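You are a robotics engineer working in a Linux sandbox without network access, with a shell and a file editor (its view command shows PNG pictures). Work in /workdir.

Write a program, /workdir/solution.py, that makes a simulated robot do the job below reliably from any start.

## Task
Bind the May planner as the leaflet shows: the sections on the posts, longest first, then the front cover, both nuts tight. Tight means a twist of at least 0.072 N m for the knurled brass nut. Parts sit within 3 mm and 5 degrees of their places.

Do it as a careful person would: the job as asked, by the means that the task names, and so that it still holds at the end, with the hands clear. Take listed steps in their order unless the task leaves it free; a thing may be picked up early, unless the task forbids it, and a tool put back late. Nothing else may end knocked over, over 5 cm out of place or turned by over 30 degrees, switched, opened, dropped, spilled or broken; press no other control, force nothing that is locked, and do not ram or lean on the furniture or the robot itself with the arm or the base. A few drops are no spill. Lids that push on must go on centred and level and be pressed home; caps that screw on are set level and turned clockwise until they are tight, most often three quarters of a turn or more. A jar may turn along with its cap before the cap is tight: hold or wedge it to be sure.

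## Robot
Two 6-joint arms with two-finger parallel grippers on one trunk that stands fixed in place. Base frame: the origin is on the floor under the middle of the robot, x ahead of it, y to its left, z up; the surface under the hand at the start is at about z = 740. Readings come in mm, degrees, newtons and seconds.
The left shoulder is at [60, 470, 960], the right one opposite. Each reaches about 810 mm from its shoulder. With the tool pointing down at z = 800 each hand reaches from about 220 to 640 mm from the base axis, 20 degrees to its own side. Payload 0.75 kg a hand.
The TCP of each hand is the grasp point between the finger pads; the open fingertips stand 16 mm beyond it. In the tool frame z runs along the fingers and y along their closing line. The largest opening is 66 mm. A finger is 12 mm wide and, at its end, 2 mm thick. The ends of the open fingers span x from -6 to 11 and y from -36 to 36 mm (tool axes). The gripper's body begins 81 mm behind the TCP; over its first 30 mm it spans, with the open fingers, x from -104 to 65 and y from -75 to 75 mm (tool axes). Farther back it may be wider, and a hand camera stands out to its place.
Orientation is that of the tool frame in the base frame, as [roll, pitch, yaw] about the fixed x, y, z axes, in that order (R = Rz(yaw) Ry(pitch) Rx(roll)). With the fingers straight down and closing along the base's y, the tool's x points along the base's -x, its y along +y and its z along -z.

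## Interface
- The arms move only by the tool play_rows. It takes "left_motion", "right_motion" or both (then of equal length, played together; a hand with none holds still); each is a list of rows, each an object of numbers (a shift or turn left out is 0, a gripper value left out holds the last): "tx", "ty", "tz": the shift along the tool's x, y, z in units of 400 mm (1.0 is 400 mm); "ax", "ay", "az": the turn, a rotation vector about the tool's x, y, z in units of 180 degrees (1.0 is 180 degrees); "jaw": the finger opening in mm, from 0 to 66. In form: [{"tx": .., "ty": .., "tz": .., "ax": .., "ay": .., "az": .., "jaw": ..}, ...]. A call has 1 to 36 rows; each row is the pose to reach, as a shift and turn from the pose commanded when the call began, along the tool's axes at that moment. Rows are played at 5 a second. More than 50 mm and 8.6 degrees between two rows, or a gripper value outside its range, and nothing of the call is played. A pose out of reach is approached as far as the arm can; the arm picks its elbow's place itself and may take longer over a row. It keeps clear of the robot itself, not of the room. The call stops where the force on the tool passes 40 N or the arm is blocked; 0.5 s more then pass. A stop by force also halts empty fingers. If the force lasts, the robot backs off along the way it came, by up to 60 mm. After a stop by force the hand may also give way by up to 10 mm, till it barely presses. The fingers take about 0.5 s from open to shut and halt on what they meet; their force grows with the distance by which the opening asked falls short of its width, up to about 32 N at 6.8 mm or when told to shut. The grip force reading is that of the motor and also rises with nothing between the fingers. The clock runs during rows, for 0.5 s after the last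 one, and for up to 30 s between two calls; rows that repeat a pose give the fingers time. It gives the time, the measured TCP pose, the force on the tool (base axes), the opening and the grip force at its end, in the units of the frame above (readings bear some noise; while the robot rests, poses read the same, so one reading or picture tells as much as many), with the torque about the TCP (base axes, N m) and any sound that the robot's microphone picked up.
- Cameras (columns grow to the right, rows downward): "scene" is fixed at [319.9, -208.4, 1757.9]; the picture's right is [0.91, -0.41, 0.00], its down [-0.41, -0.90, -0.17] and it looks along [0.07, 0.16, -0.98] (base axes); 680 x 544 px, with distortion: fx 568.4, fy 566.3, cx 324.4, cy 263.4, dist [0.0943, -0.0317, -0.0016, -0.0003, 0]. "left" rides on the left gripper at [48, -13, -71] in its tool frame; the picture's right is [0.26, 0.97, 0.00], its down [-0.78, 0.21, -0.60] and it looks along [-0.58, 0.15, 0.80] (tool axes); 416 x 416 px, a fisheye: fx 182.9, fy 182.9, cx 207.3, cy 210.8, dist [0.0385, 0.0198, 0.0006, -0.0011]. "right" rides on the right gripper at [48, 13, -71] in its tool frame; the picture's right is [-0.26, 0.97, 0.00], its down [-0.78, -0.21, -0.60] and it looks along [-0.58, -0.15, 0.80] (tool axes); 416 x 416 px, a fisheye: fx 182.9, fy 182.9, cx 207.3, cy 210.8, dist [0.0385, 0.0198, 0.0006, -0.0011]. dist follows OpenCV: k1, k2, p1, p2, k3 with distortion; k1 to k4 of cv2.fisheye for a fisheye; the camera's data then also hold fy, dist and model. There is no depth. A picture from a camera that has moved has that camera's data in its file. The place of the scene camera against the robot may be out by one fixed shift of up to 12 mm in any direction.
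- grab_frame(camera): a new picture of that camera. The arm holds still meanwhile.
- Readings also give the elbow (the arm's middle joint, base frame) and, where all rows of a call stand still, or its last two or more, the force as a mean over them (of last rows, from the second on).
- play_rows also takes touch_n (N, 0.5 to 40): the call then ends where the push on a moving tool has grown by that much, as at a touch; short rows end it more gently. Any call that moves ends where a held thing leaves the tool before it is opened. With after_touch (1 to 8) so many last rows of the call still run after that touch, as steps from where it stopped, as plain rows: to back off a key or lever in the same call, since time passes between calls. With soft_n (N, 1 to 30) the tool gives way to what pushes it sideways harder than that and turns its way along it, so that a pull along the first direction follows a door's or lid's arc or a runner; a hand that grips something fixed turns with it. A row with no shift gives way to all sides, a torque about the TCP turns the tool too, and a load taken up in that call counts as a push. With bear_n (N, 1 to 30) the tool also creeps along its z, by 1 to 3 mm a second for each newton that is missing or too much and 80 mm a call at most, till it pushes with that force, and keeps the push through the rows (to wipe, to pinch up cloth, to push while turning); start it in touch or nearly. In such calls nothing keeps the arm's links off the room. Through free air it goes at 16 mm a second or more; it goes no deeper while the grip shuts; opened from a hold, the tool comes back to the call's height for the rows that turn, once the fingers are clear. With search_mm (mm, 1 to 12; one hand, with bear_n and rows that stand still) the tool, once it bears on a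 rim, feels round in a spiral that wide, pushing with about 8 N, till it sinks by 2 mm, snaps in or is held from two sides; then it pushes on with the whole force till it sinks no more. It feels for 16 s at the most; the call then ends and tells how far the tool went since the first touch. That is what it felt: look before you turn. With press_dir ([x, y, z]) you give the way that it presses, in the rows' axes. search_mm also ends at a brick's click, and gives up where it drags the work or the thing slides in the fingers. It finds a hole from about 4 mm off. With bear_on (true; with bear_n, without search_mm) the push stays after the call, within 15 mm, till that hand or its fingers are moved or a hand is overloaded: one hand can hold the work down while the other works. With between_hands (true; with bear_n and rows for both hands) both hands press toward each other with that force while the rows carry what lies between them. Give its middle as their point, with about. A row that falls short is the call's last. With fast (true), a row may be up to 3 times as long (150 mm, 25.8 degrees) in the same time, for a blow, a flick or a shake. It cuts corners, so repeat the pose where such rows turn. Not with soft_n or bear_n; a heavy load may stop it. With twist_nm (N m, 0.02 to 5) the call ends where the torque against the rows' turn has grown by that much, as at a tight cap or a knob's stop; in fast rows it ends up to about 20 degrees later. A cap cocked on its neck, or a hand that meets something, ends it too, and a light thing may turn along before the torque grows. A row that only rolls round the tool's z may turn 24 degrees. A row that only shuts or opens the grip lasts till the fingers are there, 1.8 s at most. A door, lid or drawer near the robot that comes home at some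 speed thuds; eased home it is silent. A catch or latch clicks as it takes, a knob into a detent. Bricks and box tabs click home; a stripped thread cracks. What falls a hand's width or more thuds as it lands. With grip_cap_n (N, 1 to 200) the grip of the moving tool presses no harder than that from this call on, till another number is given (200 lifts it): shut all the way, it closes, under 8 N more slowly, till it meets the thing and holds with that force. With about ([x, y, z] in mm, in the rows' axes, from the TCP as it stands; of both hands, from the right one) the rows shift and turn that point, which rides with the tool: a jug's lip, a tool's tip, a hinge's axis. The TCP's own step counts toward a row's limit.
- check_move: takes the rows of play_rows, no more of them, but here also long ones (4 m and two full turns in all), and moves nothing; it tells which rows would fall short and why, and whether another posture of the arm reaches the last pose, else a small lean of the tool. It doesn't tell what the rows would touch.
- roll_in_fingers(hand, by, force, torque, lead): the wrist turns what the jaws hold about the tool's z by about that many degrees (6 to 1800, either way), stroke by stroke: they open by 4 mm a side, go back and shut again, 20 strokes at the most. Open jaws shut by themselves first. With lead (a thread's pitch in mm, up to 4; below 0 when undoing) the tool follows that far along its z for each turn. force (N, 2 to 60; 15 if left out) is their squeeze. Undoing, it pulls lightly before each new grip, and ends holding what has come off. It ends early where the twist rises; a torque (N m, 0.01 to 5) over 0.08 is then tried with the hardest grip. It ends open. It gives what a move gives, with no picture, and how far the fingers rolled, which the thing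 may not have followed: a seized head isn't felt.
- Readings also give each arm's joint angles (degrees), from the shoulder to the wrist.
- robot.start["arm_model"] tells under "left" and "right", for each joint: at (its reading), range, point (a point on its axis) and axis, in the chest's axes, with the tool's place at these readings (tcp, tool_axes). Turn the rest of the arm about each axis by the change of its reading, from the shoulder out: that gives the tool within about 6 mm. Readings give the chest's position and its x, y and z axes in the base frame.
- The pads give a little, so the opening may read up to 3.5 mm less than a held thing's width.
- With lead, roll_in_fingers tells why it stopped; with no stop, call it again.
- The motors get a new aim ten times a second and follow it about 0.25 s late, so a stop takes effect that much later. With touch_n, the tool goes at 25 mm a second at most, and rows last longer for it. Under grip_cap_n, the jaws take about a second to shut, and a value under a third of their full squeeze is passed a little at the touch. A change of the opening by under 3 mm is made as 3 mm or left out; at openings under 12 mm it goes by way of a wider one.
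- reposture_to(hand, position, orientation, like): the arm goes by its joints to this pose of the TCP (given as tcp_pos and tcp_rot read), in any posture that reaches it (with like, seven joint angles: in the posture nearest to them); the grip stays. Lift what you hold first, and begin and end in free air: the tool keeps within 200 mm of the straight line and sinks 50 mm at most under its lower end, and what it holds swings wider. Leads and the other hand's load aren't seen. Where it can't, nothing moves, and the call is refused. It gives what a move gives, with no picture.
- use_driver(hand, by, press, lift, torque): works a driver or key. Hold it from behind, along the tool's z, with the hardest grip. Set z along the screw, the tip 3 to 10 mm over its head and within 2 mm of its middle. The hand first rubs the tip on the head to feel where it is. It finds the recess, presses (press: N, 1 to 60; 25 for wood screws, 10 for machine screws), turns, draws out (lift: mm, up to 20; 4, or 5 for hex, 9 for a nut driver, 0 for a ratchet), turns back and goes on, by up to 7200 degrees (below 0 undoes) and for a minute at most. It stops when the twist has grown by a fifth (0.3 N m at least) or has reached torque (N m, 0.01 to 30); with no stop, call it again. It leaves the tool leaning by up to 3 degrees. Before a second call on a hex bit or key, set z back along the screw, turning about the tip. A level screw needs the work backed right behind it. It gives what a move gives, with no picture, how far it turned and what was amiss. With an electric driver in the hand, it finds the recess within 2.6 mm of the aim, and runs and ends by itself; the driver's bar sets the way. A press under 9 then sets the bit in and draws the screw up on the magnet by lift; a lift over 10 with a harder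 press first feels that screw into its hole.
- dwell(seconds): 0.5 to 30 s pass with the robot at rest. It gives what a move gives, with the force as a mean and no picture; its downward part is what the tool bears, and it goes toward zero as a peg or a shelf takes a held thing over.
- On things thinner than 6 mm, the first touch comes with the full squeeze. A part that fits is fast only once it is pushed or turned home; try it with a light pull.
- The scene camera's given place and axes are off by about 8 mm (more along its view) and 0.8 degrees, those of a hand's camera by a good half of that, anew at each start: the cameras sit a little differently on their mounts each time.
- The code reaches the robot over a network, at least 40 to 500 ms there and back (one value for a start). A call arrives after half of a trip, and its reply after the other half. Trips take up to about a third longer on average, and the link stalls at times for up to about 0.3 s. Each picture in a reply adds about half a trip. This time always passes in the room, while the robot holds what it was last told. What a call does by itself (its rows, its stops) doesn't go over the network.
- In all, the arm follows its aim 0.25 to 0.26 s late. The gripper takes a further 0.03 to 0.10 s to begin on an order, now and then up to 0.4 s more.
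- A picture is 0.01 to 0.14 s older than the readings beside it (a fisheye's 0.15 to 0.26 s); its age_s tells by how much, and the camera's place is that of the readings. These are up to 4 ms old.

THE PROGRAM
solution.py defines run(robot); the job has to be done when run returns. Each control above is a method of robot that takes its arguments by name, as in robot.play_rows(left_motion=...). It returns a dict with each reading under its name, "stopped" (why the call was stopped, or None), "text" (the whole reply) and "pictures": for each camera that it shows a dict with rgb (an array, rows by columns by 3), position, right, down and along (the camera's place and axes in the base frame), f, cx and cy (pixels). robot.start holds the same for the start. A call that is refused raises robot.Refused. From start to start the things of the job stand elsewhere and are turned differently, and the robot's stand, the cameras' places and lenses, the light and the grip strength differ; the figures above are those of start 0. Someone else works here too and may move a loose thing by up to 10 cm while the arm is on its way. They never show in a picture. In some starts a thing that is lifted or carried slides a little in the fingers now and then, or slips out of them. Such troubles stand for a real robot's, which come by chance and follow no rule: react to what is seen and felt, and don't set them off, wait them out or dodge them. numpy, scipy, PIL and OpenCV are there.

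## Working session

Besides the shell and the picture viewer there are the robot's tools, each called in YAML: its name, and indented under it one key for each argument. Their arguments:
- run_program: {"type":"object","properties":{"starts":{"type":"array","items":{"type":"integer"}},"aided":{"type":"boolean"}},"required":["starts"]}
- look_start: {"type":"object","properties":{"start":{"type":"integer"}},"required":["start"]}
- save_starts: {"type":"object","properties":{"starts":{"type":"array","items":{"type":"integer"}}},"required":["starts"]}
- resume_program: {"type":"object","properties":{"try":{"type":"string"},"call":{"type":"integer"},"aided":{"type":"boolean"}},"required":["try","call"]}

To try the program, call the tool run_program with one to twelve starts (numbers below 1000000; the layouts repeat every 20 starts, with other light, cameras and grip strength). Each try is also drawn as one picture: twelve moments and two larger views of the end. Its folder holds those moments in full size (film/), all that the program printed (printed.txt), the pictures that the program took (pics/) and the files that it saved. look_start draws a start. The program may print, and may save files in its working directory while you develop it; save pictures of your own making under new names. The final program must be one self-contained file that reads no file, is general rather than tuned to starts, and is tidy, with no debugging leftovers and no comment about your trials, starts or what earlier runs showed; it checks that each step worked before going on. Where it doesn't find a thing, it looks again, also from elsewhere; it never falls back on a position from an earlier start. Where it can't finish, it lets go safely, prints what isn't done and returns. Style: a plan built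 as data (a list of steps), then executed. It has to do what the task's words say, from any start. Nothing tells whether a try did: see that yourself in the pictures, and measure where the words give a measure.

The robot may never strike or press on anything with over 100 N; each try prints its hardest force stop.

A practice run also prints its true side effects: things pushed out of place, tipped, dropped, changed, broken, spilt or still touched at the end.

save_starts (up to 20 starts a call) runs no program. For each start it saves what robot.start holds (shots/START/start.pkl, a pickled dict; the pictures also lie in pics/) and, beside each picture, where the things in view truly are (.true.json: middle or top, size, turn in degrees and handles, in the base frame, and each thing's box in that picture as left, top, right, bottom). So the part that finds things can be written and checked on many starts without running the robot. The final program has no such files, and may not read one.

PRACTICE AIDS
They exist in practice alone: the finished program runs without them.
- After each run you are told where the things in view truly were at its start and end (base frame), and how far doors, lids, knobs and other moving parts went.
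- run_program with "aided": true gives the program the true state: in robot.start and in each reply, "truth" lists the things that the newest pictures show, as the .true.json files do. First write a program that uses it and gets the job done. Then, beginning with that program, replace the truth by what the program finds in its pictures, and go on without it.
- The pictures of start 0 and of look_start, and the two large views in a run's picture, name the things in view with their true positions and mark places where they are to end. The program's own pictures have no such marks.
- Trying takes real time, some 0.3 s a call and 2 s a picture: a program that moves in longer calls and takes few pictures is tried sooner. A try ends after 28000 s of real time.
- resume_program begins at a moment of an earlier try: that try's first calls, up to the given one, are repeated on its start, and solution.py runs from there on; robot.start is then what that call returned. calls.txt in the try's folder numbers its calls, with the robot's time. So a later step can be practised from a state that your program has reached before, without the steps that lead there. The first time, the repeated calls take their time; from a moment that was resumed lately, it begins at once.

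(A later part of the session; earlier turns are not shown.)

```bash
cd /workdir && cat src/20_view.py
```

```text
# ---------------------------------------------------------------- pictures

def greenness(rgb):
    return (rgb[..., 1] - rgb[..., 0]) / (rgb[..., 1] + rgb[..., 0] + 10)


def yellowness(rgb):
    return (rgb[..., 0] + rgb[..., 1] - 2 * rgb[..., 2]) / (rgb.sum(-1) + 30)


class Edges:
    """Sample points on a body's outline.

    Each has its place, the way along the edge, the way toward the brighter side and the
    height of the wall that drops from it (0 where only the outline can be seen). The channel
    tells what brighter means: lighter, or more like wood or brass, which shadows don't mimic.
    """

    def __init__(self, point=(), along=(), bright=(), wall=(), channel="light"):
        self.point, self.along, self.bright = (np.reshape(a, (-1, 3)) for a in (point, along, bright))
        self.wall, self.channel = np.asarray(wall, float), channel

    @staticmethod
    def line(a, b, bright, wall=0.0, step=3.0):
        a, b = np.asarray(a, float), np.asarray(b, float)
        n = max(2, int(np.linalg.norm(b - a) / step))
        point = a + ((np.arange(n) + 0.5) / n)[:, None] * (b - a)
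        return Edges(point, np.tile(unit(b - a), (n, 1)), np.tile(bright, (n, 1)), np.full(n, wall))

    @staticmethod
    def rectangle(x0, x1, y0, y1, z=0.0, wall=0.0, step=3.0, sign=1):
        m = 1.5
        return (Edges.line((x0, y0 + m, z), (x0, y1 - m, z), sign * X, wall, step)
                + Edges.line((x1, y0 + m, z), (x1, y1 - m, z), -sign * X, wall, step)
                + Edges.line((x0 + m, y0, z), (x1 - m, y0, z), sign * Y, wall, step)
                + Edges.line((x0 + m, y1, z), (x1 - m, y1, z), -sign * Y, wall, step))

    @staticmethod
    def circle(centre, radius, sign, wall=0.0, count=12):
        angle = (np.arange(count) + 0.5) * 2 * np.pi / count
        out = np.column_stack([np.cos(angle), np.sin(angle), 0 * angle])
        return Edges(centre + radius * out, np.cross(Z, out), -sign * out, np.full(count, wall))

    def __add__(self, other):
        return Edges(*(np.concatenate([getattr(self, k), getattr(other, k)])
                       for k in ("point", "along", "bright", "wall")), self.channel)

    def __getitem__(self, pick):
        return Edges(self.point[pick], self.along[pick], self.bright[pick], self.wall[pick], self.channel)

    def __len__(self):
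        return len(self.wall)

    def moved(self, T):
        R = T[:3, :3].T
        return Edges(apply(T, self.point), self.along @ R, self.bright @ R, self.wall, self.channel)


class Box:
    """A solid that hides what lies behind it."""

    def __init__(self, low, high, T=None):
        self.low, self.high = np.asarray(low, float), np.asarray(high, float)
        self.T = np.eye(4) if T is None else T

    def moved(self, T):
        return Box(self.low, self.high, T @ self.T)

    def hides(self, eye, points, margin):
        I = inv(self.T)
        eye = apply(I, eye)
        ray = apply(I, points) - eye
        ray[abs(ray) < 1e-9] = 1e-9
        grow = np.array([margin, margin, 0])
        a, b = (self.low - grow - eye) / ray, (self.high + grow - eye) / ray
        enter, leave = np.minimum(a, b).max(-1), np.maximum(a, b).min(-1)
        return (enter < leave) & (leave > 0) & ((1 - enter) * np.linalg.norm(ray, axis=-1) > 0.5)


class Fit:
    """A body's pose in the camera's frame, with the evidence for it."""

    def __init__(self, T, cov, used, seen, rms):
        self.T, self.cov, self.used, self.seen, self.rms = T, cov, used, seen, rms
        self.share = used / max(seen, 1)
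        self.sigma = np.sqrt(np.diag(cov))


class View:
    """One picture of a hand's fisheye camera."""

    def __init__(self, picture):
        self.rgb = np.asarray(picture["rgb"], np.float32)
        self.focal = np.array([picture["f"], picture["fy"]], float)
        self.centre = np.array([picture["cx"], picture["cy"]], float)
        self.dist = np.asarray(picture["dist"], float)
        self.read = frame(picture["position"], picture["right"], picture["down"], picture["along"])
        smooth = cv2.GaussianBlur(self.rgb, (0, 0), 0.6)
        self.channels = {"light": smooth.max(2), "wood": smooth[..., 0] - 0.9 * smooth[..., 2] + 40,
                         "brass": smooth @ np.float32((1, 1, -2)) + 20}
        height, width = self.rgb.shape[:2]
        v, u = np.mgrid[:height, :width]
        self.lens = ((np.hypot(u - self.centre[0], v - self.centre[1]) < LENS_CIRCLE * width)
                     & (np.minimum(u, width - 1 - u) > 2) & (np.minimum(v, height - 1 - v) > 2))
        self.free = self.lens.copy()

    def bend(self, theta):
        k, t2 = self.dist, theta * theta
        return theta * (1 + t2 * (k[0] + t2 * (k[1] + t2 * (k[2] + t2 * k[3]))))

    def pixels(self, points):
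        r = np.hypot(points[..., 0], points[..., 1])
        scale = self.bend(np.minimum(np.arctan2(r, points[..., 2]), 2.0)) / np.maximum(r, 1e-9)
        return self.centre + self.focal * points[..., :2] * scale[..., None]

    def rays(self, uv):
        m = (np.asarray(uv, float) - self.centre) / self.focal
        r = np.maximum(np.linalg.norm(m, axis=-1), 1e-9)
        table = np.linspace(0, 2, 800)
        theta = np.interp(r, self.bend(table), table)
        return np.concatenate([m * (np.sin(theta) / r)[..., None], np.cos(theta)[..., None]], -1)

    @staticmethod
    def sample(image, uv):
        grid = np.asarray(uv, np.float32).reshape(-1, 2)
        count = len(grid)
        grid = np.concatenate([grid, np.zeros((256 - count % 256, 2), np.float32)]).reshape(-1, 256, 2)
        if image.dtype == bool:
            out = cv2.remap(image.astype(np.uint8), grid, None, cv2.INTER_NEAREST) > 0
        else:
            out = cv2.remap(image, grid, None, cv2.INTER_CUBIC)
        return out.reshape((-1,) + image.shape[2:])[:count].reshape(np.shape(uv)[:-1] + image.shape[2:])

    def visible(self, points, solids=(), margin=1.5):
        """Which points (camera frame) are in the picture and hidden by no finger or solid."""
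        seen = self.sample(self.free, self.pixels(points))
        for solid in solids:
            seen &= ~solid.hides(np.zeros(3), points, margin)
        return seen

    def top_down(self, T, low, high, z, step=1.0):
        """The picture laid on the plane z of a body; rows run along its x, columns along its y."""
        x, y = np.meshgrid(np.arange(low[0], high[0], step), np.arange(low[1], high[1], step), indexing="ij")
        points = np.stack([x, y, np.full_like(x, z)], -1)
        uv = self.pixels(apply(T, points))
        return points, np.maximum(self.sample(self.rgb, uv), 0), self.sample(self.free, uv)

    def across(self, edges):
        """The samples' pixels and the direction from there to the brighter side."""
        uv = self.pixels(edges.point)
        normal = unit(self.pixels(edges.point + 0.1 * edges.along) - uv)[:, ::-1] * [-1, 1]
        return uv, normal * np.sign(((self.pixels(edges.point + 0.1 * edges.bright) - uv) * normal).sum(1))[:, None]

    def find_edges(self, edges, reach):
        """For each sample (camera frame), the nearest strong edge across it in the picture."""
        uv, normal = self.across(edges)
        tangent = normal[:, ::-1] * [-1, 1]
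        offset = np.arange(-reach - 1.5, reach + 1.6, 0.25)
        grid = uv[:, None] + offset[None, :, None] * normal[:, None]
        image = self.channels[edges.channel]
        profile = sum(self.sample(image, grid + s * tangent[:, None]) for s in (-1, 0, 1)) / 3
        rise = profile[:, 8:] - profile[:, :-8]
        level = (profile[:, 8:] + profile[:, :-8]) / 2
        offset = offset[4:-4]
        peak = (rise[:, 1:-1] >= rise[:, :-2]) & (rise[:, 1:-1] > rise[:, 2:])
        peak &= rise[:, 1:-1] > 9 + 0.07 * level[:, 1:-1]
        if reach > 4:
            peak &= self.sample(self.free, grid[:, 5:-5])
        score = peak * np.sqrt(abs(rise[:, 1:-1])) * np.exp(-0.5 * (offset[1:-1] / reach) ** 2)
        k, i = np.arange(len(uv)), score.argmax(1) + 1
        before, top, after = rise[k, i - 1], rise[k, i], rise[k, i + 1]
        shift = offset[i] + 0.125 * (before - after) / np.minimum(before - 2 * top + after, -1e-6)
        return uv + np.clip(shift, -reach, reach)[:, None] * normal, normal, score.max(1) > 0

    def fit(self, T, edges, doubt, reaches=(8, 5, 3, 2), solids=(), pivot=(0, 0, 0), noise=EDGE_NOISE):
        """Lay a body's edges on the picture.

        T is the guess of its pose in the camera's frame and doubt the covariance of that guess
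        (mm, degrees; along the body's axes, about the pivot).
        """
        T = T @ pose(pivot)
        edges = edges.moved(pose(-np.asarray(pivot, float)))
        prior = np.linalg.inv(doubt)
        x, cov, used, seen, rms = np.zeros(6), doubt, 0, 0, np.inf
        for reach in reaches:
            now = T @ pose(x[:3], x[3:])
            shown = edges[self.visible(apply(now, edges.point), solids)]
            if len(shown) < 6:
                used = 0
                break
            eye = inv(now)[:3, 3]
            wall = shown.wall * (((eye - shown.point) * shown.bright).sum(1) < 0)
            shown.point = shown.point - 0.5 * wall[:, None] * Z
            found, normal, hit = self.find_edges(shown.moved(now), reach)

            def miss(v, points=shown.point):
                return ((self.pixels(apply(T @ pose(v[:3], v[3:]), points)) - found) * normal).sum(1)

            blur = np.hypot(noise, 1.5 * (miss(x, shown.point + 0.5 * wall[:, None] * Z) - miss(x)))
            for _ in range(4):
                r = miss(x)
                J = np.column_stack([(miss(x + 0.01 * e) - r) / 0.01 for e in np.eye(6)])
                width = np.hypot(blur, 0.12 * reach if reach > 2 else 0)
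                w = hit / width ** 2 / (1 + (r / (1.5 * width)) ** 2) ** (1 if reach > 3 else 2)
                H = J.T @ (J * w[:, None]) + prior
                x = x - np.linalg.solve(H, J.T @ (w * r) + prior @ x)
            r, sharp = miss(x), blur < 1.0
            good = hit & sharp & (abs(r) < 2.5 * blur)
            cov, used, seen = np.linalg.inv(H), int(good.sum()), int(sharp.sum())
            rms = float(np.sqrt(np.mean(r[good] ** 2))) if used else np.inf
        return Fit(T @ pose(x[:3], x[3:]) @ pose(-np.asarray(pivot, float)), cov, used, seen, rms)

    def fit_wide(self, T, edges, doubt, solids=(), pivot=(0, 0, 0), tries=60):
        """Like fit, for a rough guess: first the best of many poses around it is picked."""
        random = np.random.default_rng(0)
        pivot = np.asarray(pivot, float)
        thin = edges[::max(1, len(edges) // 250)]
        ranked = []
        for v in np.vstack([np.zeros(6), 0.8 * random.multivariate_normal(np.zeros(6), doubt, tries)]):
            guess = T @ pose(pivot) @ pose(v[:3], v[3:]) @ pose(-pivot)
            shown = thin.moved(guess)
            shown = shown[self.visible(shown.point, solids)]
            if len(shown) > 6:
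                ranked.append((self.find_edges(shown, 5)[2].sum() - 0.3 * len(shown), guess))
        ranked.sort(key=lambda entry: -entry[0])
        fits = [self.fit(guess, edges, doubt, (14, 9, 6, 4, 3, 2, 2), solids, pivot)
                for guess in [T] + [guess for _, guess in ranked[:4]]]
        return max(fits, key=lambda f: f.used * f.share)

    def best_shift(self, T, edges, shifts):
        """T, moved by that one of the shifts (body axes) at which the edges show most contrast."""
        uv = self.pixels(apply(T, edges.point + shifts[:, None]))
        across = 2 * self.across(edges.moved(T))[1]
        image = self.channels[edges.channel]
        bright, dark = self.sample(image, uv + across), self.sample(image, uv - across)
        contrast = np.clip((bright - dark) / (bright + dark + 20), -0.2, 0.4)
        return T @ pose(shifts[(contrast * self.sample(self.free, uv)).sum(1).argmax()])

    def mask_hand(self, tool, jaw):
        """Mark what the fingers and the gripper's body hide; tool is its pose in the camera's frame."""
        hidden = np.zeros(self.lens.shape, np.uint8)
        solids = [np.array(part) * (1, side, 1) + (0, side * jaw / 2, 0)
                  for side in (-1, 1) for part in FINGER_SOLIDS] + [np.array(PALM_SOLID)]
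        share = np.linspace(0, 1, 12)[:, None]
        for corners in solids:
            for face in ConvexHull(corners).simplices:
                a, b, c = corners[face]
                rim = np.vstack([a + share * (b - a), b + share * (c - b), c + share * (a - c)])
                cv2.fillPoly(hidden, [np.round(self.pixels(apply(tool, rim))).astype(np.int32)], 1)
        self.free = self.lens & (cv2.dilate(hidden, np.ones((3, 3)), iterations=3) == 0)
```

```bash
cd /workdir && cat src/40_board.py src/50_parts.py; cat dev/calls.py dev/replay.py dev/ed.py dev/lib.py
```

```text
# ---------------------------------------------------------------- the board

def finger_edges(jaw):
    edges = Edges()
    for side in (-1, 1):
        flip, out = np.array([1, side, 1]), side * jaw / 2 * Y
        for a, b, (start, end), free in FINGER_OUTLINE:
            a, b = a * flip + out, b * flip + out
            edges += Edges.line(a + start * (b - a), a + end * (b - a), unit(free * flip), step=1.5)
    return edges


def board_edges():
    width, length, _ = BOARD_SIZE
    edges = Edges.rectangle(-width / 2, width / 2, -length / 2, length / 2, step=6, sign=-1)
    near, far = CRADLE_ENDS
    for side in (-1, 1):
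        x = CRADLE_X + side * LEAF_WIDTH / 2
        edges += Edges.line((x, 3 - near, CRADLE_TOP), (x, near - 3, CRADLE_TOP), -side * X, 3, 4)
        edges += Edges.line((CRADLE_X + 2 - CRADLE_HALF_WIDTH, side * far, CRADLE_TOP),
                            (CRADLE_X - 2 + CRADLE_HALF_WIDTH, side * far, CRADLE_TOP), -side * Y, CRADLE_TOP, 2)
        x = CRADLE_X + side * CRADLE_HALF_WIDTH
        for end in (-1, 1):
            edges += Edges.line((x, end * (near + 2), CRADLE_TOP), (x, end * (far - 2), CRADLE_TOP),
                                -side * X, CRADLE_TOP, 2)
    edges.channel = "wood"
    return edges


def search_board(views, cameras):
    """The rough pose of the board, which is greener than the table round it."""
    step, half = 10, np.array([400, 700])
    inner = (BOARD_SIZE[1] // step | 1, BOARD_SIZE[0] // step | 1)
    best = (0.012 * inner[0] * inner[1], None)
    for yaw in range(-30, 31, 3):
        T, vote = pose((500, 0, TABLE_HEIGHT + BOARD_SIZE[2]), yaw * Z), 0
        for view, camera in zip(views, cameras):
            points, rgb, free = view.top_down(inv(camera) @ T, -half, half, 0, step)
            green, free = greenness(rgb), free & (rgb.max(-1) > 55)
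            vote = vote + free * np.clip(green - np.percentile(green[free], (10, 90)).mean(), -0.06, 0.06)
        inside, around = (cv2.boxFilter(vote, -1, (inner[0] + rim, inner[1] + rim), normalize=False,
                                        borderType=cv2.BORDER_CONSTANT) for rim in (0, 10))
        score = 2 * inside - around
        if score.max() > best[0]:
            best = score.max(), T @ pose(points[np.unravel_index(score.argmax(), score.shape)])
    return best[1]


class Anchor:
    """A camera's pose as read, its true pose on the board and the doubt that was left."""

    def __init__(self, arm, read, true, doubt):
        self.arm, self.camera, self.doubt = arm, true, doubt
        self.read = read @ inv(arm.given_mount)

    @property
    def true(self):
        return self.camera @ inv(self.arm.mount)

    def doubt_at(self, read):
        step = six(inv(self.read) @ read)
        far = np.linalg.norm(step[:3]) + 3 * np.linalg.norm(step[3:])
        return self.doubt + spread(*[0.15 + 0.02 * far] * 3, *[0.06 + 0.008 * far] * 3)


class Board:
    """Where the board lies, and how each arm's readings map onto it."""

    def __init__(self, arms):
        self.arms, self.edges, self.T = arms, board_edges(), np.eye(4)

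    def suppose(self, T, views, cameras, doubt):
        """Begin anew from a rough pose of the board and of both cameras (base frame)."""
        self.T = T
        for arm, view, camera in zip(self.arms, views, cameras):
            view.board = inv(camera) @ T
            arm.anchor = Anchor(arm, view.read, inv(view.board), doubt)
            arm.anchors = [arm.anchor]

    def error(self, arm, read):
        """The shift and the turn that lead from a reading to the true pose (base axes)."""
        known, true = arm.anchor.read, self.T @ arm.anchor.true
        swing = arm.plane(read) @ arm.plane(known).T
        return true[:3, 3] - known[:3, 3], swing @ true[:3, :3] @ known[:3, :3].T @ swing.T

    def true_of(self, arm, read):
        """The tool's pose on the board for a reading."""
        shift, turn = self.error(arm, read)
        return inv(self.T) @ frame(read[:3, 3] + shift, *(turn @ read[:3, :3]).T)

    def read_of(self, arm, true):
        """The reading at which the tool has this pose on the board."""
        read = true = self.T @ true
        for _ in range(3):
            shift, turn = self.error(arm, read)
            read = frame(true[:3, 3] - shift, *(turn.T @ true[:3, :3]).T)
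        return read

    def recall(self, arm, read):
        """Go by the anchor that tells most about this reading."""
        arm.anchor = min(arm.anchors, key=lambda anchor: np.trace(anchor.doubt_at(read)[:3, :3]))

    def glance(self, arm):
        """A picture; its attribute board is the board's pose in it, as far as that is known."""
        view = arm.picture()
        self.recall(arm, arm.read)
        view.board = inv(self.true_of(arm, arm.read) @ arm.mount)
        return view

    def track(self, arm, view, solids=(), held=()):
        """Find the board in a picture and keep that as an anchor."""
        tool = (inv(view.board) @ inv(arm.mount))[:3, 3]
        hiding = [solid.moved(view.board) for solid in solids] + [solid.moved(inv(arm.mount)) for solid in held]
        doubt = arm.anchor.doubt_at(view.read @ inv(arm.given_mount))
        for doubt, least in ((doubt, 35), (doubt + spread(15, 15, 5, 2, 2, 3), 80)):
            if np.trace(doubt[:3, :3]) > 12:
                fit = view.fit_wide(view.board, self.edges, doubt, hiding, tool)
            else:
                fit = view.fit(view.board, self.edges, doubt, (5, 3, 2), hiding, tool)
            TRACE("track", arm, view, fit, self.edges, hiding)
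            if fit.used >= least and fit.share > 0.5:
                view.board = fit.T
                arm.anchor = Anchor(arm, view.read, inv(fit.T), fit.cov)
                arm.anchors.append(arm.anchor)
                return True
        return False

    def register(self):
        """Set the board's pose from both arms' anchors, which should lie far apart."""
        read = np.array([arm.anchor.read[:3, 3] for arm in self.arms])
        true = np.array([arm.anchor.true[:3, 3] for arm in self.arms])
        a, b = read[0] - read[1], true[0] - true[1]
        self.T = pose(turn=np.degrees(np.arctan2(a[1], a[0]) - np.arctan2(b[1], b[0])) * Z)
        self.T[:3, 3] = (read - apply(self.T, true)).mean(0)
        for arm in self.arms:
            arm.anchors = [arm.anchor]


# ---------------------------------------------------------------- the planner's parts

class Leaf:
    """A section or the cover; T is its pose on the board where that is known."""

    width = LEAF_WIDTH

    def __init__(self, name, length, thickness):
        self.name, self.length, self.thickness = name, length, thickness
        self.T = None
        half = LEAF_WIDTH / 2
        self.outline = Edges.rectangle(-half, half, -length, 0, wall=thickness, step=2.5)
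        self.edges = sum((Edges.circle((*hole, 0), HOLE_RADIUS, -1, thickness) for hole in HOLES), self.outline)
        self.edges.channel = "wood" if name == COVER else "light"
        self.middle = (0, -min(length, 130) / 2, 0)

    def solid(self, T):
        return Box((-LEAF_WIDTH / 2, -self.length, -self.thickness), (LEAF_WIDTH / 2, 0, 0), T)


def board_colour(view):
    _, rgb, free = view.top_down(view.board, (-155, -360), (155, 360), 0, 5)
    rgb = rgb[free & (rgb.max(-1) > 40)]
    return np.median(rgb[greenness(rgb) >= np.percentile(greenness(rgb), 55)], 0)


def strangeness(rgb, colour):
    """Over 1 where a colour isn't that of the board, lit or in shade."""
    light = rgb @ colour / (colour @ colour)
    tint = np.linalg.norm(rgb - light[..., None] * colour, axis=-1) / (np.linalg.norm(rgb, axis=-1) + 30)
    return np.maximum(tint / 0.1, (light - 1) / 0.45)


def dark_dots(view, z):
    """The places on a level over the board that look like punched holes."""
    points, rgb, free = view.top_down(view.board, (-270, -480), (270, 480), z)
    value = cv2.GaussianBlur(rgb.max(-1) * free, (0, 0), 1.2)
    ring = cv2.circle(np.zeros((13, 13), np.uint8), (6, 6), 6, 1)
    depth = free * (cv2.erode(value, ring) - value) / (cv2.erode(value, ring) + 20)
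    peak = (depth > 0.12) & (value <= cv2.erode(value, np.ones((7, 7))))
    return points[peak][np.argsort(-depth[peak])[:60]]


def leaf_length(view, T, colour):
    """How far a leaf whose punched end is at T (camera frame) runs, or None if that is hidden."""
    points, rgb, free = view.top_down(T, (-20, -225), (20, -95), 0)
    profile, free = np.median(rgb, 0)[::-1], free.mean(0)[::-1] > 0.6
    leaf = strangeness(profile, colour) > 1
    ends = np.flatnonzero(~(leaf[6:-8] | leaf[7:-7] | leaf[8:-6])) + 6
    if len(ends) == 0 or not free[ends[0] + 2]:
        return None
    near = np.arange(ends[0] - 4, ends[0] + 5)
    return 96 + near[np.linalg.norm(profile[near + 2] - profile[near - 2], axis=-1).argmax()]


def leaf_guesses(view, z):
    """Poses at which a dark dot is one of a leaf's holes and its outline shows round it."""
    half, run = LEAF_WIDTH / 2, np.linspace(0, 1, 12)
    rim = np.array([[(-half, -8 - 95 * t, 0) for t in run], [(half, -8 - 95 * t, 0) for t in run],
                    [(40 * t - 20, 0, 0) for t in run]])
    inward = 4 * np.array([X, -X, -Y])[:, None]
    turns = [pose(turn=angle * Z) @ pose(-np.r_[hole, 0]) for angle in range(0, 360, 3) for hole in HOLES]
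    probes = np.array([apply(T, [rim + inward, rim - inward]) for T in turns])
    guesses = []
    for dot in dark_dots(view, z):
        uv = view.pixels(apply(view.board, probes + dot))
        rgb, free = view.sample(view.rgb, uv), view.sample(view.free, uv).all(1)
        step = np.linalg.norm(rgb[:, 0] - rgb[:, 1], axis=-1) / (np.linalg.norm(rgb, axis=-1).max(1) + 30)
        sides = np.where(free, np.minimum(step / 0.25, 1), 0.6).mean(-1)
        score = (sides.min(-1) + sides.mean(-1)) / 2
        if score.max() > 0.65:
            guesses.append((score.max(), pose(dot) @ turns[score.argmax()]))
    return [T for _, T in sorted(guesses, key=lambda guess: -guess[0])]


def find_leaves(view, leaves):
    """The poses on the board of those leaves that the picture shows, by name."""
    colour, found = board_colour(view), {}
    head = Leaf("", 300, 4).edges
    head = head[head.point[:, 1] > -108]
    for T in leaf_guesses(view, LEAF_REST + 2):
        if any(np.linalg.norm(apply(inv(T) @ other, (0, -50, 0)) - (0, -50, 0)) < 12 for other in found.values()):
            continue
        fit = view.fit(view.board @ T, head, spread(3, 3, 4, 1, 1, 3), (6, 4, 3, 2), pivot=(0, -50, 0))
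        length = leaf_length(view, fit.T, colour) if fit.used > 45 and fit.share > 0.65 else None
        TRACE("head", fit, inv(view.board) @ fit.T, length)
        if length is not None:
            leaf = min(leaves, key=lambda leaf: abs(leaf.length - length))
            if abs(leaf.length - length) < 5:
                found.setdefault(leaf.name, inv(view.board) @ fit.T)
    return found


class Nut:
    """A cap nut; its frame lies in the middle of its closed top."""

    name, width = "nut", 2 * NUT_RADIUS

    @staticmethod
    def solid(T):
        return Box((-NUT_RADIUS, -NUT_RADIUS, -NUT_HEIGHT), (NUT_RADIUS, NUT_RADIUS, 0), T)

    @staticmethod
    def outline(T):
        """Its silhouette when it is at T in a camera's frame."""
        eye = inv(T)[:3, 3]
        top, foot = (Edges.circle((0, 0, z), NUT_RIM, 1, count=36) for z in (0, -NUT_HEIGHT))
        facing = ((eye - top.point) * top.bright).sum(1) < 0
        edges = top[~facing] + foot[facing]
        edges.channel = "brass"
        return edges


def find_nuts(view, solids):
    """The poses on the board of the loose nuts that the picture shows standing."""
    points, rgb, free = view.top_down(view.board, (-200, -400), (200, 400), NUT_HEIGHT / 2)
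    free &= view.visible(apply(view.board, points), [solid.moved(view.board) for solid in solids], 4)
    brass = free * (cv2.GaussianBlur(yellowness(rgb), (0, 0), 1) - yellowness(board_colour(view)))
    core = cv2.GaussianBlur(cv2.erode(brass, cv2.getStructuringElement(cv2.MORPH_ELLIPSE, (11, 11))), (0, 0), 2)
    ring = cv2.circle(np.zeros((37, 37), np.float32), (18, 18), 17, 1, 2)
    plain = cv2.filter2D((brass < 0.12).astype(np.float32), -1, ring / ring.sum())
    peak = (core > 0.15) & (plain > 0.6) & (core >= cv2.dilate(core, np.ones((15, 15))))
    found = []
    for point in points[peak][np.argsort(-core[peak])[:8]]:
        guess = view.board @ pose(point + NUT_HEIGHT / 2 * Z)
        edges = Nut.outline(guess)
        guess = view.best_shift(guess, edges, lattice((5, 1), (5, 1), (0, 1)))
        fit = view.fit(guess, edges, spread(2, 2, 1, 0.1, 0.1, 0.1), (3, 2, 2), noise=0.45)
        T = inv(view.board) @ fit.T
        TRACE("nut?", point, T[:3, 3], fit.used, fit.seen, fit.rms, core[tuple((point[:2] + (200, 400)).astype(int))])
        if fit.used >= 28 and all(np.linalg.norm((T - other)[:3, 3]) > NUT_RADIUS for other in found):
            found.append(T)
    return found
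import pickle,sys,numpy as np
np.set_printoptions(precision=2,suppress=True,linewidth=200)
L=pickle.load(open(f'/workdir/runs/{sys.argv[1]}/log.pkl','rb')); a,b=int(sys.argv[2]),int(sys.argv[3]); side=sys.argv[4] if len(sys.argv)>4 else 'left'
for i in range(a,min(b+1,len(L))):
    n,kw,r=L[i]
    m=kw.get(side+'_motion')
    s=''
    if m:
        l=m[-1]; s=f"n{len(m)} t{np.array([l['tx'],l['ty'],l['tz']])*400} a{np.array([l['ax'],l['ay'],l['az']])*180} jaw{l.get('jaw','')}"
    o={k:v for k,v in kw.items() if not k.endswith('motion')}
    if side+'_tcp_pos' in r: print(i,n[:4],s,o if n=='play_rows' and o else '','->',r[side+'_tcp_pos'],r[side+'_tcp_rot'],'F',r[side+'_force'],'T',r[side+'_wrist_torque'][2],'w',r[side+'_gripper_width'],(r['stopped'] or '')[:90])
    else: print(i,n)
# usage: replay.py RUN [pics cols scale]: replays offline with the run's own solution.py (env NEW=1: with src), writes /tmp/dbg.txt and /tmp/m.png
import os,sys; os.environ['DBG']='/tmp/dbg.txt'
def boot(name):
    if os.environ.get('NEW'):
        exec(open('/workdir/dev/lib.py').read(),globals()); exec(compile(open('/workdir/dev/trace.py').read(),'trace','exec'),globals())
        if os.environ.get('EXP'): exec(open(os.environ['EXP']).read(),globals())
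    else:
        exec(compile(open(f'/workdir/runs/{name}/solution.py').read(),'solution','exec'),globals()); exec(open('/workdir/dev/draw.py').read(),globals())
    np.set_printoptions(precision=2,suppress=True,linewidth=200)
def replay(name):
    os.makedirs('/tmp/snaps',exist_ok=True); STATE['dir']='/tmp/snaps'
    try: _run(Recorder(None,load_log(f'/workdir/runs/{name}/log.pkl'))); snap()
    except SystemExit as e: P(e)
def show(pics,cols=4,k=1,out='/tmp/m.png'):
    ims=[]
    for n in pics:
        sh=[s for s in SHOTS if s[1]==n]
        if not sh: continue
        im=draw(sh[0][2],[(s[3],(255,0,0) if s[0]=='track' else (0,0,255)) for s in sh],k,False); cv2.putText(im,str(n),(5,20),0,.7,(255,255,255),2); ims.append(im)
    save(out,grid(ims,cols))
if __name__=='__main__':
    if os.path.exists('/tmp/m.png'): os.remove('/tmp/m.png')
    boot(sys.argv[1]); replay(sys.argv[1])
    if len(sys.argv)>2: show(eval(sys.argv[2]),int(sys.argv[3]),int(sys.argv[4]))
def sub(fn,old,new,count=1):
    fn='/workdir/src/'+fn; s=open(fn).read(); assert old in s,(fn,old[:60]); open(fn,'w').write(s.replace(old,new) if count==0 else s.replace(old,new,count))
def cut(fn,start,end,new):
    fn='/workdir/src/'+fn; s=open(fn).read(); a=s.index(start); b=s.index(end,a) if end else len(s); open(fn,'w').write(s[:a]+new+s[b:])
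import glob,pickle,os,sys,json
for _f in sorted(glob.glob('/workdir/src/*.py')): exec(compile(open(_f).read(),_f,'exec'))
exec(open('/workdir/dev/draw.py').read())
def TRACE(*a): pass
```

```bash
cd /workdir && ls runs | tail -20; ls runs/020_start7; grep -n "step screw the first" runs/020_start{7,8,9,4}/dbg.txt; awk '/step screw the first/{f=1} f' runs/020_start7/dbg.txt | grep -v "  low\|track" | head -150
```

```text
015_start0
016_start0
017_start0
018_start0
019_start1
019_start18
019_start4
019_start7
020_start1
020_start10
020_start11
020_start18
020_start2
020_start3
020_start4
020_start5
020_start6
020_start7
020_start8
020_start9
calls.txt
dbg.txt
film
film.png
log.pkl
pics
printed.txt
snap_0.pkl
snap_128.pkl
snap_13.pkl
snap_171.pkl
snap_251.pkl
snap_296.pkl
snap_31.pkl
snap_337.pkl
snap_377.pkl
snap_4.pkl
snap_416.pkl
snap_436.pkl
snap_45.pkl
snap_687.pkl
snap_87.pkl
solution.py
runs/020_start7/dbg.txt:381:[436/84] step screw the first nut tight
runs/020_start8/dbg.txt:430:[465/85] step screw the first nut tight
runs/020_start9/dbg.txt:430:[468/92] step screw the first nut tight
runs/020_start4/dbg.txt:374:[398/82] step screw the first nut tight
[436/84] step screw the first nut tight
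[438/85] nut? [-60. -41.   6.] [-58.27 -42.45  11.95] 21 36 0.3688082705612162 0.28193346
[438/85] nut? [ -53. -214.    6.] [ -54.14 -210.31   11.13] 11 36 0.49186661222016903 0.23320688
[438/85] nut? [ 124. -215.    6.] [ 118.94 -220.35   11.47] 19 36 0.4857232141830917 0.21521555
[438/85] nut? [  41. -214.    6.] [  37.06 -217.76   12.71] 13 36 0.38064256836348165 0.2117664
[438/85] nut? [  54. -293.    6.] [  53.8  -289.02   12.13] 11 29 0.1474172615367262 0.21175347
[438/85] nut? [-43. 124.   6.] [-42.7  124.69  11.61] 36 36 0.3668802756712916 0.2096471
[438/85] nut? [-138.  293.    6.] [-142.25  290.54   11.08] 16 36 0.3528456917417708 0.17164724
[438/85] nut? [-117.  293.    6.] [-113.67  298.26   12.82] 16 36 0.30926658745237084 0.17044981
[440/86] nutfit left 36/36 0.26 inn [-0.4  2.9 -0.   0.  -0.   0. ] sig [0.2 0.1 0.3 0.1 0.1 0.1]
[442/87] nutfit left 36/36 0.25 inn [-0.6  0.5  0.1 -0.  -0.  -0. ] sig [0.2 0.1 0.3 0.1 0.1 0.1]
[453/88] nutfit left 36/36 0.29 inn [-0.3  0.1  0.   0.   0.   0. ] sig [0.1 0.1 0.2 0.1 0.1 0.1]
[453/88] in hand [2.35 0.06 4.27]
[457/89] nutfit left 36/36 0.31 inn [-0.2 -0.  -0.   0.   0.   0. ] sig [0.1 0.1 0.2 0.1 0.1 0.1]
[457/89] in hand [2.5  0.04 4.29]
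[466/90] set -1.0743963588435435
[467/90] stroke 14.3 0.08 [-1.6  2.2  6. ]
[469/90]   centre [-1.3 -3.1 -1.5]
[470/90]   centre [-1.2 -1.1 -1.2]
[471/90]   centre [-0.7  0.8 -0.9]
[472/90]   centre [ 0.8  0.4 -0.9]
[474/90] stroke 14.3 0.03 [-1.   0.3  3.6]
[476/90]   centre [ 2.9  7.1 -1.9]
[477/90]   centre [ 2.1  7.5 -2. ]
[478/90]   centre [ 3.1  7.3 -0.4]
[479/90]   centre [3.7 6.5 1.2]
[480/90]   centre [ 1.7 -0.6  2.7]
[484/90]   centre [-1.7 -1.2  0.7]
[485/90]   centre [-1.9 -1.4  0.3]
[486/90]   centre [-1.7 -0.9 -0.8]
[488/90] SETBACK the fingers missed the nut on its post
[498/91]   centre [-31.3  12.2  15.1]
[499/91]   centre [ 1.7  3.1 16.3]
[504/91]   centre [ 0.3 -0.   3.9]
[505/91]   centre [0.6 0.3 3.3]
[506/91]   centre [0.7 0.1 3.2]
[507/91]   centre [ 0.6 -0.2  3. ]
[507/91]   centre [ 0.6 -0.2  3. ]
[507/91]   centre [ 0.6 -0.2  3. ]
[509/91] stroke stopped 15.3 0.0 -69.0
[511/91]   centre [8.9 5.9 4.1]
[512/91]   centre [1.1 6.6 3.5]
[513/91]   centre [ -5.9 -10.5   7.2]
[514/91]   centre [-2.9 -3.4  4.9]
[518/91]   centre [ 1.4 -0.2  4.3]
[519/91]   centre [ 1.8 -0.4  4.5]
[520/91]   centre [ 1.9 -0.4  4.5]
[521/91]   centre [ 2.1 -0.3  4.5]
[522/91] SETBACK the fingers don't get round the nut
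[532/92]   centre [20.3 -3.8  1. ]
[533/92]   centre [ -6.8  -3.7 -12.1]
[534/92]   centre [-4.1 -4.3  0.2]
[535/92]   centre [-0.9 -6.2  4.5]
[536/92]   centre [ 1.2 -0.5  3.2]
[537/92]   centre [ 0.6 -0.2  1.2]
[538/92] SETBACK the nut has come off its post
[546/93] nut? [-61. -39.   6.] [-59.79 -39.92  10.94] 28 36 0.38934269447596553 0.26143187
[546/93] nut? [ -45. -213.    6.] [ -42.07 -216.8    12.87] 13 29 0.4676354943978487 0.23314127
[546/93] nut? [ 119. -292.    6.] [ 116.23 -298.88   12.45] 21 36 0.30363773232260327 0.23189567
[546/93] nut? [19. 98.  6.] [19.54 92.81 11.51] 21 36 0.5419997420518472 0.22946806
[546/93] nut? [ 127. -214.    6.] [ 118.56 -219.94   11.07] 20 36 0.29839778612149664 0.2158902
[546/93] nut? [-33. 294.   6.] [-29.53 290.66  11.4 ] 19 36 0.36303919925529404 0.20909
[546/93] nut? [-52. 294.   6.] [-56.31 297.85  13.  ] 19 36 0.3029826718635894 0.20698616
[546/93] nut? [-116.  293.    6.] [-113.43  297.57   12.88] 16 36 0.40031984450139807 0.17174037
[548/94] nutfit left 36/36 0.29 inn [-0.1 -2.   0.   0.   0.  -0. ] sig [0.2 0.1 0.3 0.1 0.1 0.1]
[550/95] nutfit left 36/36 0.30 inn [-0.5  0.2  0.1  0.   0.  -0. ] sig [0.2 0.1 0.3 0.1 0.1 0.1]
[559/96] nutfit left 36/36 0.32 inn [-0.7  0.1  0.   0.   0.  -0. ] sig [0.1 0.1 0.2 0.1 0.1 0.1]
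[559/96] in hand [2.72 0.08 4.27]
[563/97] nutfit left 36/36 0.39 inn [-0.1 -0.  -0.   0.   0.  -0. ] sig [0.1 0.1 0.2 0.1 0.1 0.1]
[563/97] in hand [2.82 0.05 4.29]
[567/98] set 9.772048013634524
[569/99] nutfit left 30/36 0.45 inn [ 0.1  0.2 -0.1 -0.   0.   0. ] sig [0.2 0.1 0.2 0.1 0.1 0.1]
[569/99] in hand [2.75 0.22 4.41]
[573/100] set 9.542789683355906
[573/100] SETBACK the nut won't go on the post
[591/101] nut? [142. 116.   6.] [135.37 110.57  11.55] 18 36 0.455652953131437 0.34799242
[591/101] nut? [-57. -46.   6.] [-56.57 -45.92  11.38] 31 36 0.4287161924047003 0.25865614
[591/101] nut? [ -51. -214.    6.] [ -56.42 -210.86   11.31] 14 36 0.6491744171375128 0.23215643
[591/101] nut? [ 119. -293.    6.] [ 115.01 -297.94   12.95] 20 36 0.342526784703367 0.22548293
[591/101] nut? [  51. -293.    6.] [  53.73 -288.34   12.27] 19 36 0.38163046988045407 0.2239673
[591/101] nut? [ 121. -215.    6.] [ 118.27 -220.21   11.46] 19 36 0.4385975791494471 0.21332794
[591/101] nut? [-39. 294.   6.] [-33.39 291.49  11.1 ] 13 36 0.5013427840370405 0.20814008
[591/101] nut? [  32. -214.    6.] [  29.99 -217.87   12.58] 20 36 0.35391722467399755 0.20765328
[593/102] nutfit left 36/36 0.25 inn [-0.5 -2.  -0.   0.  -0.  -0. ] sig [0.2 0.1 0.3 0.1 0.1 0.1]
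[595/103] nutfit left 36/36 0.30 inn [ 0.2 -0.3  0.2  0.   0.  -0. ] sig [0.2 0.1 0.3 0.1 0.1 0.1]
[607/104] nutfit left 35/36 0.28 inn [-1.8  0.  -0.1  0.  -0.   0. ] sig [0.1 0.1 0.2 0.1 0.1 0.1]
[607/104] in hand [3.79 0.   4.36]
[611/105] nutfit left 35/36 0.43 inn [-0.1  0.1 -0.1 -0.   0.   0. ] sig [0.1 0.1 0.2 0.1 0.1 0.1]
[611/105] in hand [3.89 0.08 4.5 ]
[615/106] set 9.980774771375366
[617/107] nutfit left 29/36 0.55 inn [ 0.2  0.1 -0.2  0.   0.   0. ] sig [0.2 0.1 0.2 0.1 0.1 0.1]
[617/107] in hand [3.72 0.17 4.67]
[621/108] set 9.298542538966672
[621/108] SETBACK the nut won't go on the post
[639/109] nut? [141. 116.   6.] [134.9  111.    11.78] 18 36 0.4569031019888864 0.35237455
[639/109] nut? [-53. -51.   6.] [-50.55 -53.    12.15] 20 36 0.4625369343989025 0.25712997
[639/109] nut? [ -42. -214.    6.] [ -39.14 -214.26   12.02] 7 36 0.5490508090686361 0.22925884
[639/109] nut? [ -53. -214.    6.] [ -56.91 -217.41   12.93] 15 27 0.3058458082238402 0.22912584
[639/109] nut? [ 120. -293.    6.] [ 115.55 -298.69   12.58] 20 36 0.2626478047878829 0.22546326
[639/109] nut? [  49. -293.    6.] [  54.07 -288.67   12.11] 17 36 0.19610667471440718 0.22042546
[639/109] nut? [ 121. -215.    6.] [ 118.62 -219.77   11.6 ] 19 36 0.34908405891432204 0.2141457
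[639/109] nut? [  33. -214.    6.] [  29.86 -217.77   12.54] 20 36 0.4046429901504197 0.2078223
[641/110] nut? [-52. -50.   6.] [-52.73 -49.84  11.83] 29 36 0.3818794975337723 0.25950897
[641/110] nut? [ -47. -294.    6.] [ -43.27 -297.55   12.7 ] 11 36 0.5063034014176968 0.2471492
[641/110] nut? [ -37. -294.    6.] [ -31.31 -296.25   12.74] 14 36 0.7214677653447389 0.24626666
[641/110] nut? [  32. -294.    6.] [  29.79 -297.76   12.77] 17 36 0.2758794551227616 0.21801805
[641/110] nut? [ 40. 214.   6.] [ 33.56 220.35  12.24] 11 36 0.5312492868829815 0.2026581
[641/110] nut? [ 120. -295.    6.] [ 116.84 -299.33   12.21] 19 36 0.302975738264113 0.2006369
[641/110] nut? [-117. -214.    6.] [-113.22 -213.57   11.94] 10 36 0.5586956596280125 0.18877137
[641/110] nut? [-33. 213.   6.] [-32.77 211.39  10.93] 14 36 0.4517632815114347 0.1873337
[643/111] nutfit left 36/36 0.28 inn [ 0.6 -2.7 -0.   0.  -0.   0. ] sig [0.2 0.1 0.3 0.1 0.1 0.1]
[645/112] nutfit left 36/36 0.28 inn [-0.4  0.3  0.1 -0.   0.  -0. ] sig [0.2 0.1 0.3 0.1 0.1 0.1]
[658/113] nutfit left 36/36 0.37 inn [-0.8  0.  -0.   0.  -0.   0. ] sig [0.1 0.1 0.2 0.1 0.1 0.1]
[658/113] in hand [2.78 0.   4.33]
[662/114] nutfit left 34/36 0.29 inn [-0.1 -0.  -0.1  0.  -0.   0. ] sig [0.1 0.1 0.2 0.1 0.1 0.1]
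[662/114] in hand [ 2.89 -0.02  4.43]
[667/115] set 10.011557877034477
[669/116] nutfit left 28/36 0.62 inn [ 0.3  0.5 -0.2 -0.   0.   0. ] sig [0.2 0.1 0.2 0.1 0.1 0.1]
[669/116] in hand [2.57 0.47 4.64]
[673/117] set 9.445575270340534
[673/117] SETBACK the nut won't go on the post
```

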